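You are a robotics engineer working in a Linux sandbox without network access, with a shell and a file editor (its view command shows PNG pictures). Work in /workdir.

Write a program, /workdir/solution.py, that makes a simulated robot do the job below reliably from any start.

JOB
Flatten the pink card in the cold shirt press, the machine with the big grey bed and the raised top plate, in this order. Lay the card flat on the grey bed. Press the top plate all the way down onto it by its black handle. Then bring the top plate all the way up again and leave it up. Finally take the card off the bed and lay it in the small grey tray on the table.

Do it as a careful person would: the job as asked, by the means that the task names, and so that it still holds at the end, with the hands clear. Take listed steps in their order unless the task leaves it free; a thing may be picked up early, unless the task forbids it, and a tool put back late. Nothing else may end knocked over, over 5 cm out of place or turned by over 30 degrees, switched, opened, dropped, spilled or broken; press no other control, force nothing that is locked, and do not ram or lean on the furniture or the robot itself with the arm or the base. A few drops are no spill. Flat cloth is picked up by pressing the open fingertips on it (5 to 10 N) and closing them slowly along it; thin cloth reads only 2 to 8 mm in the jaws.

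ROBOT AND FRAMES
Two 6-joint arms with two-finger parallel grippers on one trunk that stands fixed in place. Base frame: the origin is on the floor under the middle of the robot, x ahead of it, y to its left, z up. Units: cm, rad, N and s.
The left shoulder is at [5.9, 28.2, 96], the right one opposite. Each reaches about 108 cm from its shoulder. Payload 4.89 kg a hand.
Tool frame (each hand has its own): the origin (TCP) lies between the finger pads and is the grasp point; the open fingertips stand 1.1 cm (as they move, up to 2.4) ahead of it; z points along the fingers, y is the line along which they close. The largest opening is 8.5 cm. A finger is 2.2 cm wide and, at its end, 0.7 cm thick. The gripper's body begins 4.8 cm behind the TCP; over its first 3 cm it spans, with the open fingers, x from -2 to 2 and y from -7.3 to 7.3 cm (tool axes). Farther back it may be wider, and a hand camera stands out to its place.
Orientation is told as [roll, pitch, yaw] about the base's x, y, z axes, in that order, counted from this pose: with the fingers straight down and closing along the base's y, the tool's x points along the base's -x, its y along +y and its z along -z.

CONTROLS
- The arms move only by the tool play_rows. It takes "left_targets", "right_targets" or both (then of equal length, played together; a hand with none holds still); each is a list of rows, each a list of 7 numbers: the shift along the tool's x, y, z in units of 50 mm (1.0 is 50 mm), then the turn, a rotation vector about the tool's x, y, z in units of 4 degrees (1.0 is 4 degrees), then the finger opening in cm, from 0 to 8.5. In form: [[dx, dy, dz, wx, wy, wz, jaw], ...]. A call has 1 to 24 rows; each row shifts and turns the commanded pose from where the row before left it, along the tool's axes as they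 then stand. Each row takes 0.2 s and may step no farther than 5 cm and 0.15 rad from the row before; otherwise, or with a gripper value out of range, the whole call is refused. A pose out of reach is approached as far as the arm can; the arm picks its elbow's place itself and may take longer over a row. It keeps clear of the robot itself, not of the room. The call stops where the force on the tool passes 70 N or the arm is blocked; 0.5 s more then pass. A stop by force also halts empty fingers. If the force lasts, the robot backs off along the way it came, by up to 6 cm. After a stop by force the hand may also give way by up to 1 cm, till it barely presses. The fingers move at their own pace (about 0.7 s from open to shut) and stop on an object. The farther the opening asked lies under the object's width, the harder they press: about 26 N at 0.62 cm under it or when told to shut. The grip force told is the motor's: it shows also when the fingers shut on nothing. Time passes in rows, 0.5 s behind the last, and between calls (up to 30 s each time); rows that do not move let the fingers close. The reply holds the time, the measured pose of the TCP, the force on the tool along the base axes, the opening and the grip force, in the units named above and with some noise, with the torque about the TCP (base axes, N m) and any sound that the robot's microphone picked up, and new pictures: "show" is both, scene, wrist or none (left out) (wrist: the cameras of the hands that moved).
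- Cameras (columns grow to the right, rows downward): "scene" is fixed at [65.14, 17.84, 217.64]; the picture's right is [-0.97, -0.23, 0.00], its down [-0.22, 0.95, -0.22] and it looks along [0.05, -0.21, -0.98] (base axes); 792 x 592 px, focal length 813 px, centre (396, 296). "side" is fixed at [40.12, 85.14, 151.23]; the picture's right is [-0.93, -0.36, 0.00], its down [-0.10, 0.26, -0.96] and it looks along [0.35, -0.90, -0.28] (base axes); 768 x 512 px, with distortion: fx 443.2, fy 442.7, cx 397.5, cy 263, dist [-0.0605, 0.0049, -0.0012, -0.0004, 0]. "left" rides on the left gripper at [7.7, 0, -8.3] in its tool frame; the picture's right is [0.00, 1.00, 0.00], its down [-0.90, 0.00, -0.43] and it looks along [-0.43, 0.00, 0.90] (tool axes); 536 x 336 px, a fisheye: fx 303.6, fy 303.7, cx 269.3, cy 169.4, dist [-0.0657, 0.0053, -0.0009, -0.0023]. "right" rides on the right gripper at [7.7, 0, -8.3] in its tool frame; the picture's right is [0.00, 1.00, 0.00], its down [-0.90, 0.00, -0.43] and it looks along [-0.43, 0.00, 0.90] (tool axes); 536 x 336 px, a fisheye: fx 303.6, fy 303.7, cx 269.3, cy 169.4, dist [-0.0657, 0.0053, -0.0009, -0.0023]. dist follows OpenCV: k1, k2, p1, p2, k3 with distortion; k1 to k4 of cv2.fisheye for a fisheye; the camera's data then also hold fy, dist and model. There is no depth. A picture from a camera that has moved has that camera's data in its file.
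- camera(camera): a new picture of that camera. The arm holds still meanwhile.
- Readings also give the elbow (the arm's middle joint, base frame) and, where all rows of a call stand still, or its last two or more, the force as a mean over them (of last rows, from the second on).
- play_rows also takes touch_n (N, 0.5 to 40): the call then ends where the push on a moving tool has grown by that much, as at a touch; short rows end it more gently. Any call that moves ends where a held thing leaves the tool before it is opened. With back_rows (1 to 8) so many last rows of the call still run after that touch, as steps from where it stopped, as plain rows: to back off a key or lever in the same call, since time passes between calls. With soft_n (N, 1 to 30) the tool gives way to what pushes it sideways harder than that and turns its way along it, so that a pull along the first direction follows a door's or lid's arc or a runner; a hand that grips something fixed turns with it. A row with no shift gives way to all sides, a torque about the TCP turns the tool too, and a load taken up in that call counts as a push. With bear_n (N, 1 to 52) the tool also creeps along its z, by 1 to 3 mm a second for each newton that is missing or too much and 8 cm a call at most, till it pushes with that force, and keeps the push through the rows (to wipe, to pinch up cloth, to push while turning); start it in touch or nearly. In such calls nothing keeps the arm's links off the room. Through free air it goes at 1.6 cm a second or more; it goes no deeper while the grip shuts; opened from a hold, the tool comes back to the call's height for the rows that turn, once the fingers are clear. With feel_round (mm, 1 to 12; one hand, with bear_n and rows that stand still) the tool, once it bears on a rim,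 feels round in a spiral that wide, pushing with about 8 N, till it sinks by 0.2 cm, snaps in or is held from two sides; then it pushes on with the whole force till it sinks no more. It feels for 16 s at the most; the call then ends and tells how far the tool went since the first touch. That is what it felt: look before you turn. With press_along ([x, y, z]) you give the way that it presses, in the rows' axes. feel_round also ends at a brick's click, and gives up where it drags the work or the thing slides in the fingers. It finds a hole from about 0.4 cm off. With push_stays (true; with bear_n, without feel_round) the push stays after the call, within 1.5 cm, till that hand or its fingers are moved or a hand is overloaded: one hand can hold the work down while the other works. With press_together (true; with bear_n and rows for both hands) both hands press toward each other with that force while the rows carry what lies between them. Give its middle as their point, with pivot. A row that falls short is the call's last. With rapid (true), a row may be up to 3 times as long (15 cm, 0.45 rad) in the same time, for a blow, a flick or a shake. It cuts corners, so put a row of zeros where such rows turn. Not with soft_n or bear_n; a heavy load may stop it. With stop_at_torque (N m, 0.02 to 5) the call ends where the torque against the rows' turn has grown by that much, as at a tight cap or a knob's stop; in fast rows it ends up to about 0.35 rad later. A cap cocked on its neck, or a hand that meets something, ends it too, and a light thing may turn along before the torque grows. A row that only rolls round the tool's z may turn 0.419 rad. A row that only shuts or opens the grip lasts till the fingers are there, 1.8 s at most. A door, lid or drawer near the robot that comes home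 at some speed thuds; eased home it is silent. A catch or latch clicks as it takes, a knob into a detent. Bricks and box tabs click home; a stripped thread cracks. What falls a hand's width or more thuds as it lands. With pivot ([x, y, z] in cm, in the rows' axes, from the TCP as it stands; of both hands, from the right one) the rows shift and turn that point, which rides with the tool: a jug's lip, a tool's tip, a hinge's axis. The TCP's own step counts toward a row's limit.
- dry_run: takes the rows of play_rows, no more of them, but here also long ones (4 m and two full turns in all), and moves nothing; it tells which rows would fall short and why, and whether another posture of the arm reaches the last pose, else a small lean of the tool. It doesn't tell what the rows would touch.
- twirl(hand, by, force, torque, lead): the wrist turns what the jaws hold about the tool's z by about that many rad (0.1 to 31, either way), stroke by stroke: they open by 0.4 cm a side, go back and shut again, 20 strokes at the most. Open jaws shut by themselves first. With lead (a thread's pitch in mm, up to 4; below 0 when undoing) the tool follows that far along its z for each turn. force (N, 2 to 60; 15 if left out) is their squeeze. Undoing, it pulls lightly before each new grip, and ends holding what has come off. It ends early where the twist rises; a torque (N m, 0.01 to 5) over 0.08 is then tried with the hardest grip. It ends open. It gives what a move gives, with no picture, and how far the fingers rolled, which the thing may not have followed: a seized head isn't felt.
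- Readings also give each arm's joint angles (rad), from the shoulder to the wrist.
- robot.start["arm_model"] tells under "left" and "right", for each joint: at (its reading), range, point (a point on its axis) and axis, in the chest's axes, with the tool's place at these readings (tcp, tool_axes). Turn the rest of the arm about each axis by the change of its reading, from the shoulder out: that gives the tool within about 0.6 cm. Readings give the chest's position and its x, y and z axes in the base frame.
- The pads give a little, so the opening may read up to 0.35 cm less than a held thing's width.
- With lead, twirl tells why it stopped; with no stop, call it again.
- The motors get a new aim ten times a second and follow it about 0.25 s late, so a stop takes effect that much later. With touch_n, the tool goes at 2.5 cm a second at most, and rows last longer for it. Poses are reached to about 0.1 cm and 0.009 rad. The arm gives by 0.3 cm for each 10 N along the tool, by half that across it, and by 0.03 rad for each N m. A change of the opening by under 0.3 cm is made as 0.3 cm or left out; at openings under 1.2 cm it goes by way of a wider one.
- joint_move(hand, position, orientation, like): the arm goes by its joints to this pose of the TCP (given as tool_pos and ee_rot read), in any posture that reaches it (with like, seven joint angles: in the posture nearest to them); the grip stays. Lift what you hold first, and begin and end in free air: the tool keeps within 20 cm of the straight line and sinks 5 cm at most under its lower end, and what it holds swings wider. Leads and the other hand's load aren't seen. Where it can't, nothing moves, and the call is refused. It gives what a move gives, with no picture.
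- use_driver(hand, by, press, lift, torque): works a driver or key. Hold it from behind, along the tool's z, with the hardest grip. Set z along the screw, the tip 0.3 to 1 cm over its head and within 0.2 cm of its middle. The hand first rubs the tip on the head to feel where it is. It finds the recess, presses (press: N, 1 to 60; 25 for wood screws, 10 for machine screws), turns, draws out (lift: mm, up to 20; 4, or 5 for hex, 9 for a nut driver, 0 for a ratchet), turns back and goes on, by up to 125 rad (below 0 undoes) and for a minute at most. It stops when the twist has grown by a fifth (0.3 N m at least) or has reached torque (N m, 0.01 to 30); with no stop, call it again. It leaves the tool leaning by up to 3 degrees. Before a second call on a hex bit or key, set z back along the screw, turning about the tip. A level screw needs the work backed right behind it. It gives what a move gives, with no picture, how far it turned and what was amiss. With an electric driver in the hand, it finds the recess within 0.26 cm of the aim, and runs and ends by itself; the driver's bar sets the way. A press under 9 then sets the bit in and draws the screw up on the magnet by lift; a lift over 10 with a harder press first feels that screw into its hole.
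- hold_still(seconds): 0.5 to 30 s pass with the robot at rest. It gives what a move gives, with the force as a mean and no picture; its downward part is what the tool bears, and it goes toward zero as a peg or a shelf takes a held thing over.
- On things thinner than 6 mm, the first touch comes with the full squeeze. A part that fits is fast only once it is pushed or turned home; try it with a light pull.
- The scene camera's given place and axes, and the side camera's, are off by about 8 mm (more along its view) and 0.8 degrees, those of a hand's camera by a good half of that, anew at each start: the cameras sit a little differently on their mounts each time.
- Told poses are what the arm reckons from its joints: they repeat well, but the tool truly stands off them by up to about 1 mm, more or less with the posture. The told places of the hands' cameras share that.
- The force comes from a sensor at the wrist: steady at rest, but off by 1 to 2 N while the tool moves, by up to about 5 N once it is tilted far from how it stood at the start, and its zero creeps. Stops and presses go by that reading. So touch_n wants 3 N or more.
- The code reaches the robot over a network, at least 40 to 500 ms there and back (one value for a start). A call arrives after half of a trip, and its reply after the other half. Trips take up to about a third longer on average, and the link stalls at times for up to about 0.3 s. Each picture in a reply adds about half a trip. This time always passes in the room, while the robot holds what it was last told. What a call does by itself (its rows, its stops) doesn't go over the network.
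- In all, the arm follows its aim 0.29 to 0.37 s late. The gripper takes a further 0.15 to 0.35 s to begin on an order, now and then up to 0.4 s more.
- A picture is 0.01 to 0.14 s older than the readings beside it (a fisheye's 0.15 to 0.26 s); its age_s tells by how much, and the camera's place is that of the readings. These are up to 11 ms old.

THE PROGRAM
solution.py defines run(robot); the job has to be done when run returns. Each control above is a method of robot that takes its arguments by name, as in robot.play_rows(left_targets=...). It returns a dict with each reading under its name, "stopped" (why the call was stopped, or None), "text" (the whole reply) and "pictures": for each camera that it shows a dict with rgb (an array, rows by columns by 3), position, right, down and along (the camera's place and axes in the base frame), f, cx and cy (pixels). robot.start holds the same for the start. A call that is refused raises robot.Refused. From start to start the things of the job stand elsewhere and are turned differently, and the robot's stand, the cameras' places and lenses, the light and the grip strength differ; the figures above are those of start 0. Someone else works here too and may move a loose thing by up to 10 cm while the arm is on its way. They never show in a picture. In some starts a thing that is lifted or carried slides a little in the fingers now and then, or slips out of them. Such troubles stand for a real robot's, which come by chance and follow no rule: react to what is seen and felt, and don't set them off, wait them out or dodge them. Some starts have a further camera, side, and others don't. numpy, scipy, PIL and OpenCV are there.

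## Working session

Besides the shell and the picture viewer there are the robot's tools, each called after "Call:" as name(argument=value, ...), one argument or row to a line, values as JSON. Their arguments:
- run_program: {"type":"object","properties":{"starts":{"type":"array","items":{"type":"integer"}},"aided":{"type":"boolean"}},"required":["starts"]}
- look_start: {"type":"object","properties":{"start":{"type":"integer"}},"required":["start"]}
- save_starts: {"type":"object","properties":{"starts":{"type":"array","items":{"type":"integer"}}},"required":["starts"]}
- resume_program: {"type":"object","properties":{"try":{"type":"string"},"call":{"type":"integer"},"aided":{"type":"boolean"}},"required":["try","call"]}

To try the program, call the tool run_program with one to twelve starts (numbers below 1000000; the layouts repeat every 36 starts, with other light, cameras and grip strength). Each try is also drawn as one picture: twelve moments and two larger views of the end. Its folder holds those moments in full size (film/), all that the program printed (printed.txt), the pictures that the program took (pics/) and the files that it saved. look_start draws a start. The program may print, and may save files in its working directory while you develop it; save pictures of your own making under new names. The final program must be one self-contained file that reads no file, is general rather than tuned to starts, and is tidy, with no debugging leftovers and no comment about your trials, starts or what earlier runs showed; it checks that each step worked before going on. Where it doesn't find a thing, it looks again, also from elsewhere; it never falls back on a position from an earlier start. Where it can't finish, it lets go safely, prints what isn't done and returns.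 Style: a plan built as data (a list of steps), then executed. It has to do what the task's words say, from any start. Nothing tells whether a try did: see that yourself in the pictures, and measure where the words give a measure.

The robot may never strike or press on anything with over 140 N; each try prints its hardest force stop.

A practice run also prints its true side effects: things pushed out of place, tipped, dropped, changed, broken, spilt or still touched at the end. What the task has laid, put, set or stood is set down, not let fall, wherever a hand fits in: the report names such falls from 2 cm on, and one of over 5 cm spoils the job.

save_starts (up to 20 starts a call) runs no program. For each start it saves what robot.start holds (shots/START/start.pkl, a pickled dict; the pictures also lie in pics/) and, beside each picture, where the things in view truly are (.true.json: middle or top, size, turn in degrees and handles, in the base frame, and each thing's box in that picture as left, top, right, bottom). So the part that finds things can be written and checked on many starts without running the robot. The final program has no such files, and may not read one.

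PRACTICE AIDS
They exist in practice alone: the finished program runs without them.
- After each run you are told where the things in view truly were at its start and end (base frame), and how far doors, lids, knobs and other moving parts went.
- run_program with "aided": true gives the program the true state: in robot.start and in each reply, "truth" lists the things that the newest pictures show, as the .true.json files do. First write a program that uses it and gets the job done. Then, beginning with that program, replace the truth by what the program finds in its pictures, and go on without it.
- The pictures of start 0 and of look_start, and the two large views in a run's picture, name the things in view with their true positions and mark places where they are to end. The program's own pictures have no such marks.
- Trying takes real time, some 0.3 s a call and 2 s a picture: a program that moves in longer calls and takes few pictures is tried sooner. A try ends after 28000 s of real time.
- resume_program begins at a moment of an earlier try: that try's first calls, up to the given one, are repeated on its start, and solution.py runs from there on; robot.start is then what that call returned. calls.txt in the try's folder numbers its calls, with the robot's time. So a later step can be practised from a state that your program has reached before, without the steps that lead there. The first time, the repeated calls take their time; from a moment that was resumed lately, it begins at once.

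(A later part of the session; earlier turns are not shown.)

```bash
cd /workdir; cat > dev/summ.py <<'E'
import pickle,json,glob,sys,os
import numpy as np
def truth(s):
    th={}
    for f in glob.glob(f'/workdir/shots/{s}/pics/*.true.json'):
        for t in json.load(open(f))['things']:
            th[t['name']+('/top' if 'top' in t else '')]=t
    return th
if __name__=='__main__':
  for s in sorted(int(x) for x in os.listdir('shots')):
    d=pickle.load(open(f'shots/{s}/start.pkl','rb'))
    th=truth(s)
    c=th['tape log card'];b=th['shirt press bed/top'];t=th['blank badge tray'];p=th['shirt press platen']
    print(s,len(d['pictures']),'card',c['centre'],c['yaw'],'bed',b['top'],b['yaw'],'tray',t['centre'],t['yaw'],p['now'],'f',d['pictures']['scene']['f'],d['pictures']['left']['f'],d['pictures']['scene']['rgb'].shape[:2],d['pictures']['left']['rgb'].shape[:2])
E
python3 dev/summ.py
cat > dev/mont.py <<'E'
import sys,cv2,numpy as np
def mont(files,out,cols=3,w=640):
    ims=[]
    for f in files:
        im=cv2.imread(f) if isinstance(f,str) else f
        h=int(round(im.shape[0]*w/im.shape[1]))
        im=cv2.resize(im,(w,h),interpolation=cv2.INTER_AREA if w<im.shape[1] else cv2.INTER_CUBIC)
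        if isinstance(f,str): cv2.putText(im,f[-32:],(4,14),0,0.45,(0,255,255),1)
        ims.append(im)
    H=max(i.shape[0] for i in ims)
    rows=(len(ims)+cols-1)//cols
    M=np.zeros((rows*H,cols*w,3),np.uint8)
    for k,i in enumerate(ims): M[k//cols*H:k//cols*H+i.shape[0],k%cols*w:k%cols*w+w]=i
    cv2.imwrite(out,M)
if __name__=='__main__':
    mont(sys.argv[4:],sys.argv[1],int(sys.argv[2]),int(sys.argv[3]))
E
python3 dev/mont.py dev/m1.png 4 480 $(for i in 1 2 3 5 6 8 12 17 19 24 29 33; do echo shots/$i/pics/000_scene.png; done)
```

```text
0 4 card [62.2, 7.9, 86.1] -89.0 bed [87.0, 4.0, 95.0] -90.0 tray [63.0, -15.0, 87.0] -90.0 55.0 f 813.3 303.6 (592, 792) (336, 536)
1 4 card [64.0, 4.7, 86.1] 108.0 bed [87.0, 4.0, 95.0] -90.0 tray [63.0, -15.0, 87.0] -90.0 55.0 f 610.2 303.6 (592, 792) (336, 536)
2 4 card [62.5, 8.1, 86.1] -10.0 bed [87.0, -1.0, 95.0] -90.0 tray [63.0, -20.0, 87.0] -90.0 55.0 f 778.3 303.6 (592, 792) (336, 536)
3 4 card [61.2, 15.2, 86.1] -59.0 bed [87.0, 9.0, 95.0] -90.0 tray [63.0, -10.0, 87.0] -90.0 55.0 f 813.3 303.6 (592, 792) (336, 536)
4 4 card [64.5, 8.4, 86.1] 79.0 bed [87.0, 4.0, 95.0] -90.0 tray [63.0, -15.0, 87.0] -90.0 55.0 f 744.4 303.6 (592, 792) (336, 536)
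5 4 card [61.2, 15.5, 86.1] 133.0 bed [87.0, 9.0, 95.0] -90.0 tray [63.0, -10.0, 87.0] -90.0 55.0 f 805.6 303.6 (592, 792) (336, 536)
6 4 card [61.2, 10.7, 86.1] 172.0 bed [87.0, 4.0, 95.0] -90.0 tray [63.0, -15.0, 87.0] -90.0 55.0 f 695.7 303.6 (592, 792) (336, 536)
7 4 card [61.6, 5.9, 86.1] -20.0 bed [87.0, -1.0, 95.0] -90.0 tray [63.0, -20.0, 87.0] -90.0 55.0 f 673.0 303.6 (592, 792) (336, 536)
8 4 card [62.0, 17.5, 86.1] 5.0 bed [87.0, 9.0, 95.0] -90.0 tray [63.0, -10.0, 87.0] -90.0 55.0 f 673.1 303.6 (592, 792) (336, 536)
9 4 card [63.0, 16.2, 86.1] -126.0 bed [87.0, 9.0, 95.0] -90.0 tray [63.0, -10.0, 87.0] -90.0 55.0 f 763.2 303.6 (592, 792) (336, 536)
10 4 card [63.2, 15.3, 86.1] 89.0 bed [87.0, 9.0, 95.0] -90.0 tray [63.0, -10.0, 87.0] -90.0 55.0 f 813.3 303.6 (592, 792) (336, 536)
11 4 card [63.6, 8.1, 86.1] -100.0 bed [87.0, 9.0, 95.0] -90.0 tray [63.0, -10.0, 87.0] -90.0 55.0 f 813.3 303.6 (592, 792) (336, 536)
12 4 card [62.5, -4.5, 86.1] 17.0 bed [87.0, -1.0, 95.0] -90.0 tray [63.0, -20.0, 87.0] -90.0 55.0 f 582.8 303.6 (592, 792) (336, 536)
13 4 card [61.7, 3.7, 86.1] -49.0 bed [87.0, -1.0, 95.0] -90.0 tray [63.0, -20.0, 87.0] -90.0 55.0 f 813.3 303.6 (592, 792) (336, 536)
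14 4 card [62.1, 9.1, 86.1] 47.0 bed [87.0, 4.0, 95.0] -90.0 tray [63.0, -15.0, 87.0] -90.0 55.0 f 706.7 303.6 (592, 792) (336, 536)
15 4 card [62.4, -3.6, 86.1] -141.0 bed [87.0, -1.0, 95.0] -90.0 tray [63.0, -20.0, 87.0] -90.0 55.0 f 813.3 303.6 (592, 792) (336, 536)
16 4 card [63.4, -0.5, 86.1] -68.0 bed [87.0, -1.0, 95.0] -90.0 tray [63.0, -20.0, 87.0] -90.0 55.0 f 813.3 303.6 (592, 792) (336, 536)
17 4 card [62.4, 2.6, 86.1] -153.0 bed [87.0, -1.0, 95.0] -90.0 tray [63.0, -20.0, 87.0] -90.0 55.0 f 694.0 303.6 (592, 792) (336, 536)
18 4 card [59.3, -3.7, 86.1] 82.0 bed [87.0, -1.0, 95.0] -90.0 tray [63.0, -20.0, 87.0] -90.0 55.0 f 813.3 303.6 (592, 792) (336, 536)
19 4 card [68.3, 11.8, 86.1] 57.0 bed [92.0, 9.0, 95.0] -90.0 tray [68.0, -10.0, 87.0] -90.0 55.0 f 813.3 303.6 (592, 792) (336, 536)
20 4 card [61.6, -3.2, 86.1] 57.0 bed [87.0, -1.0, 95.0] -90.0 tray [63.0, -20.0, 87.0] -90.0 55.0 f 674.2 303.6 (592, 792) (336, 536)
21 4 card [62.8, 0.7, 86.1] -134.0 bed [87.0, -1.0, 95.0] -90.0 tray [63.0, -20.0, 87.0] -90.0 55.0 f 813.3 303.6 (592, 792) (336, 536)
22 4 card [63.9, 11.6, 86.1] -90.0 bed [87.0, 9.0, 95.0] -90.0 tray [63.0, -10.0, 87.0] -90.0 55.0 f 813.3 303.6 (592, 792) (336, 536)
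23 4 card [62.4, 12.9, 86.1] 152.0 bed [87.0, 9.0, 95.0] -90.0 tray [63.0, -10.0, 87.0] -90.0 55.0 f 788.2 303.6 (592, 792) (336, 536)
24 4 card [61.5, 2.3, 86.1] -122.0 bed [87.0, 4.0, 95.0] -90.0 tray [63.0, -15.0, 87.0] -90.0 55.0 f 589.5 303.6 (592, 792) (336, 536)
25 4 card [61.9, 2.4, 86.1] -29.0 bed [87.0, 4.0, 95.0] -90.0 tray [63.0, -15.0, 87.0] -90.0 55.0 f 813.3 303.6 (592, 792) (336, 536)
26 4 card [62.2, 10.6, 86.1] 17.0 bed [87.0, 4.0, 95.0] -90.0 tray [63.0, -15.0, 87.0] -90.0 55.0 f 813.3 303.6 (592, 792) (336, 536)
27 4 card [61.7, -5.7, 86.1] 179.0 bed [87.0, -1.0, 95.0] -90.0 tray [63.0, -20.0, 87.0] -90.0 55.0 f 813.3 303.6 (592, 792) (336, 536)
28 4 card [63.6, 10.4, 86.1] -111.0 bed [87.0, 4.0, 95.0] -90.0 tray [63.0, -15.0, 87.0] -90.0 55.0 f 813.3 303.6 (592, 792) (336, 536)
29 4 card [61.8, 7.5, 86.1] 170.0 bed [87.0, -1.0, 95.0] -90.0 tray [63.0, -20.0, 87.0] -90.0 55.0 f 813.3 303.6 (592, 792) (336, 536)
30 4 card [60.1, -3.8, 86.1] 80.0 bed [87.0, -1.0, 95.0] -90.0 tray [63.0, -20.0, 87.0] -90.0 55.0 f 813.3 303.6 (592, 792) (336, 536)
31 4 card [63.6, 0.6, 86.1] 0.0 bed [87.0, 4.0, 95.0] -90.0 tray [63.0, -15.0, 87.0] -90.0 55.0 f 813.3 303.6 (592, 792) (336, 536)
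32 4 card [60.9, 7.1, 86.1] 61.0 bed [87.0, 4.0, 95.0] -90.0 tray [63.0, -15.0, 87.0] -90.0 55.0 f 562.1 303.6 (592, 792) (336, 536)
33 4 card [64.5, 10.8, 86.1] -80.0 bed [87.0, 9.0, 95.0] -90.0 tray [63.0, -10.0, 87.0] -90.0 55.0 f 667.4 303.6 (592, 792) (336, 536)
34 4 card [62.2, -2.7, 86.1] 83.0 bed [87.0, -1.0, 95.0] -90.0 tray [63.0, -20.0, 87.0] -90.0 55.0 f 579.4 303.6 (592, 792) (336, 536)
35 4 card [61.1, 12.1, 86.1] 123.0 bed [87.0, 9.0, 95.0] -90.0 tray [63.0, -10.0, 87.0] -90.0 55.0 f 813.3 303.6 (592, 792) (336, 536)
```

View /workdir/dev/m1.png

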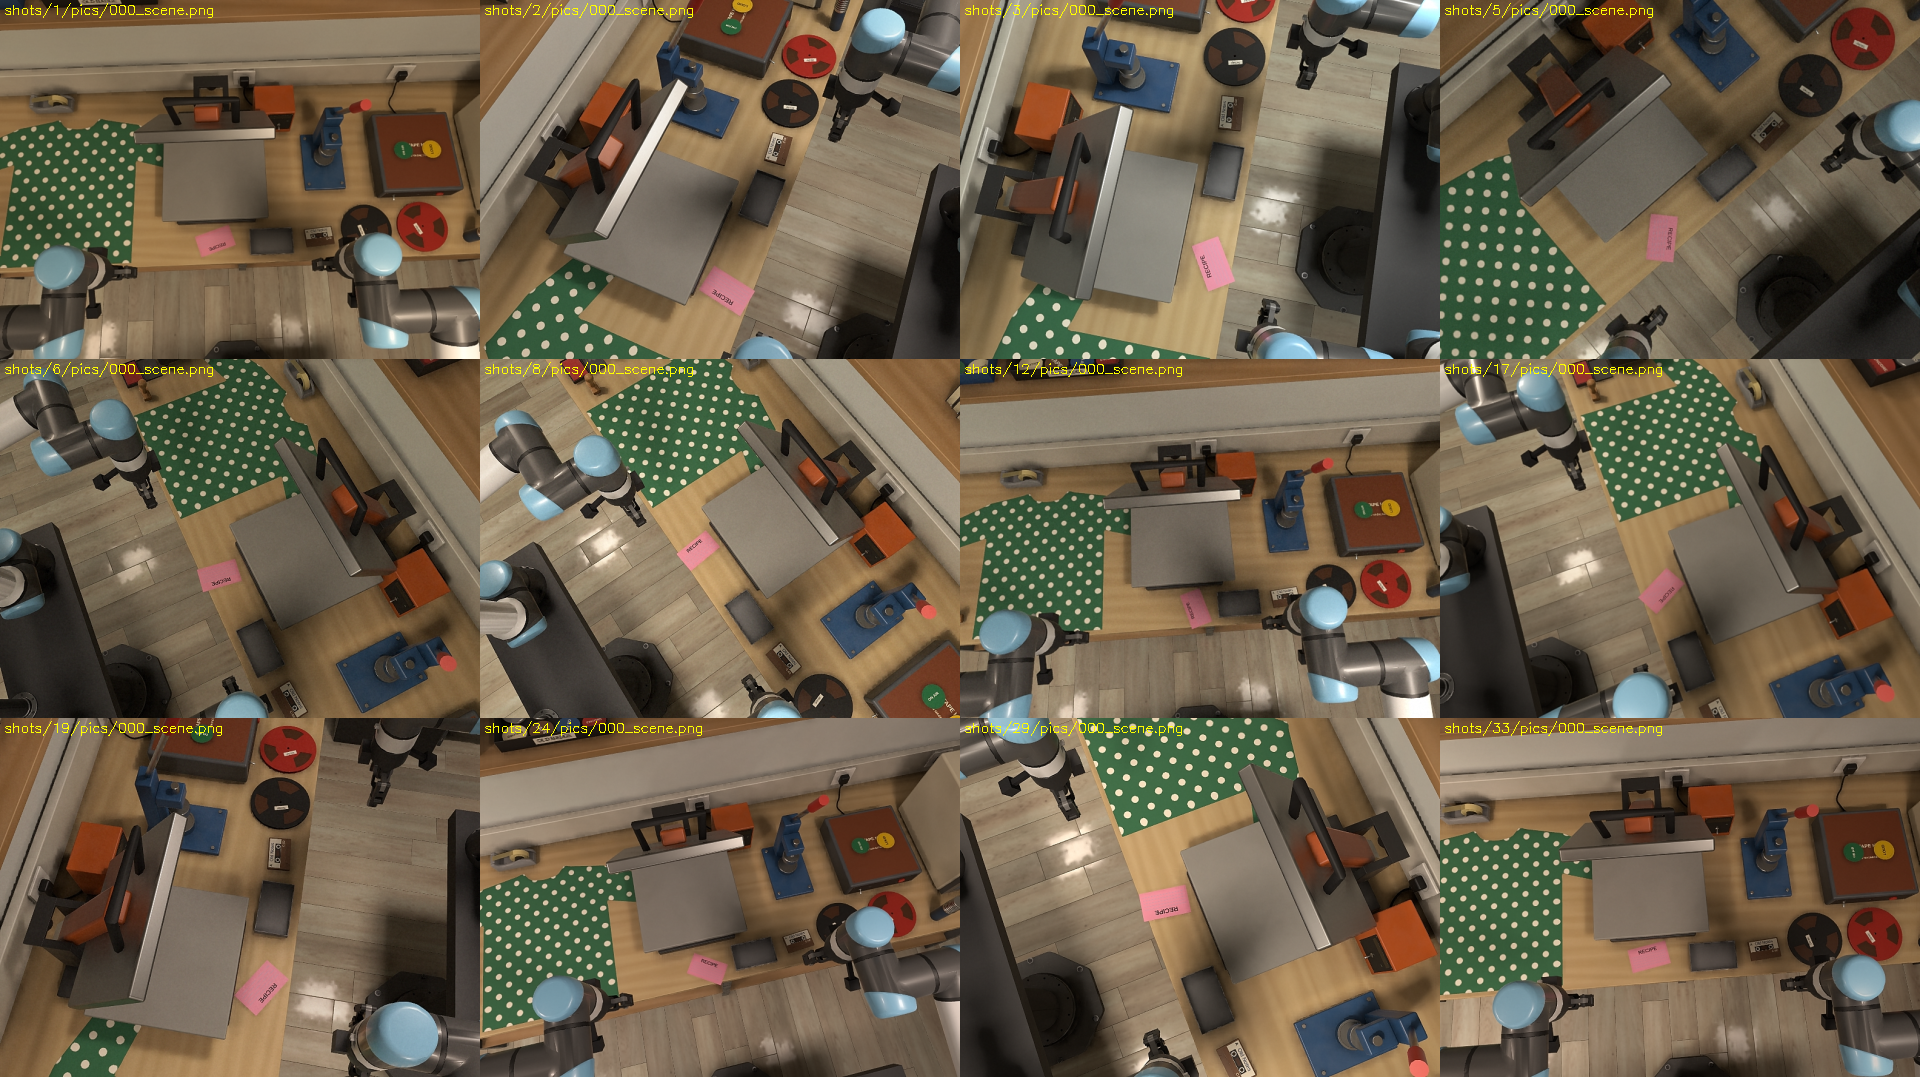

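```bash
cd /workdir; python3 dev/mont.py dev/m1.png 3 640 $(for i in 1 2 3 5 6 8 12 17 19; do echo shots/$i/pics/000_side.png; done); python3 dev/mont.py dev/m2.png 3 640 $(for i in 1 2 6 8 18 19; do echo shots/$i/pics/000_left.png; done; for i in 1 2 6; do echo shots/$i/pics/000_right.png; done)
```

```text
(no output)
```

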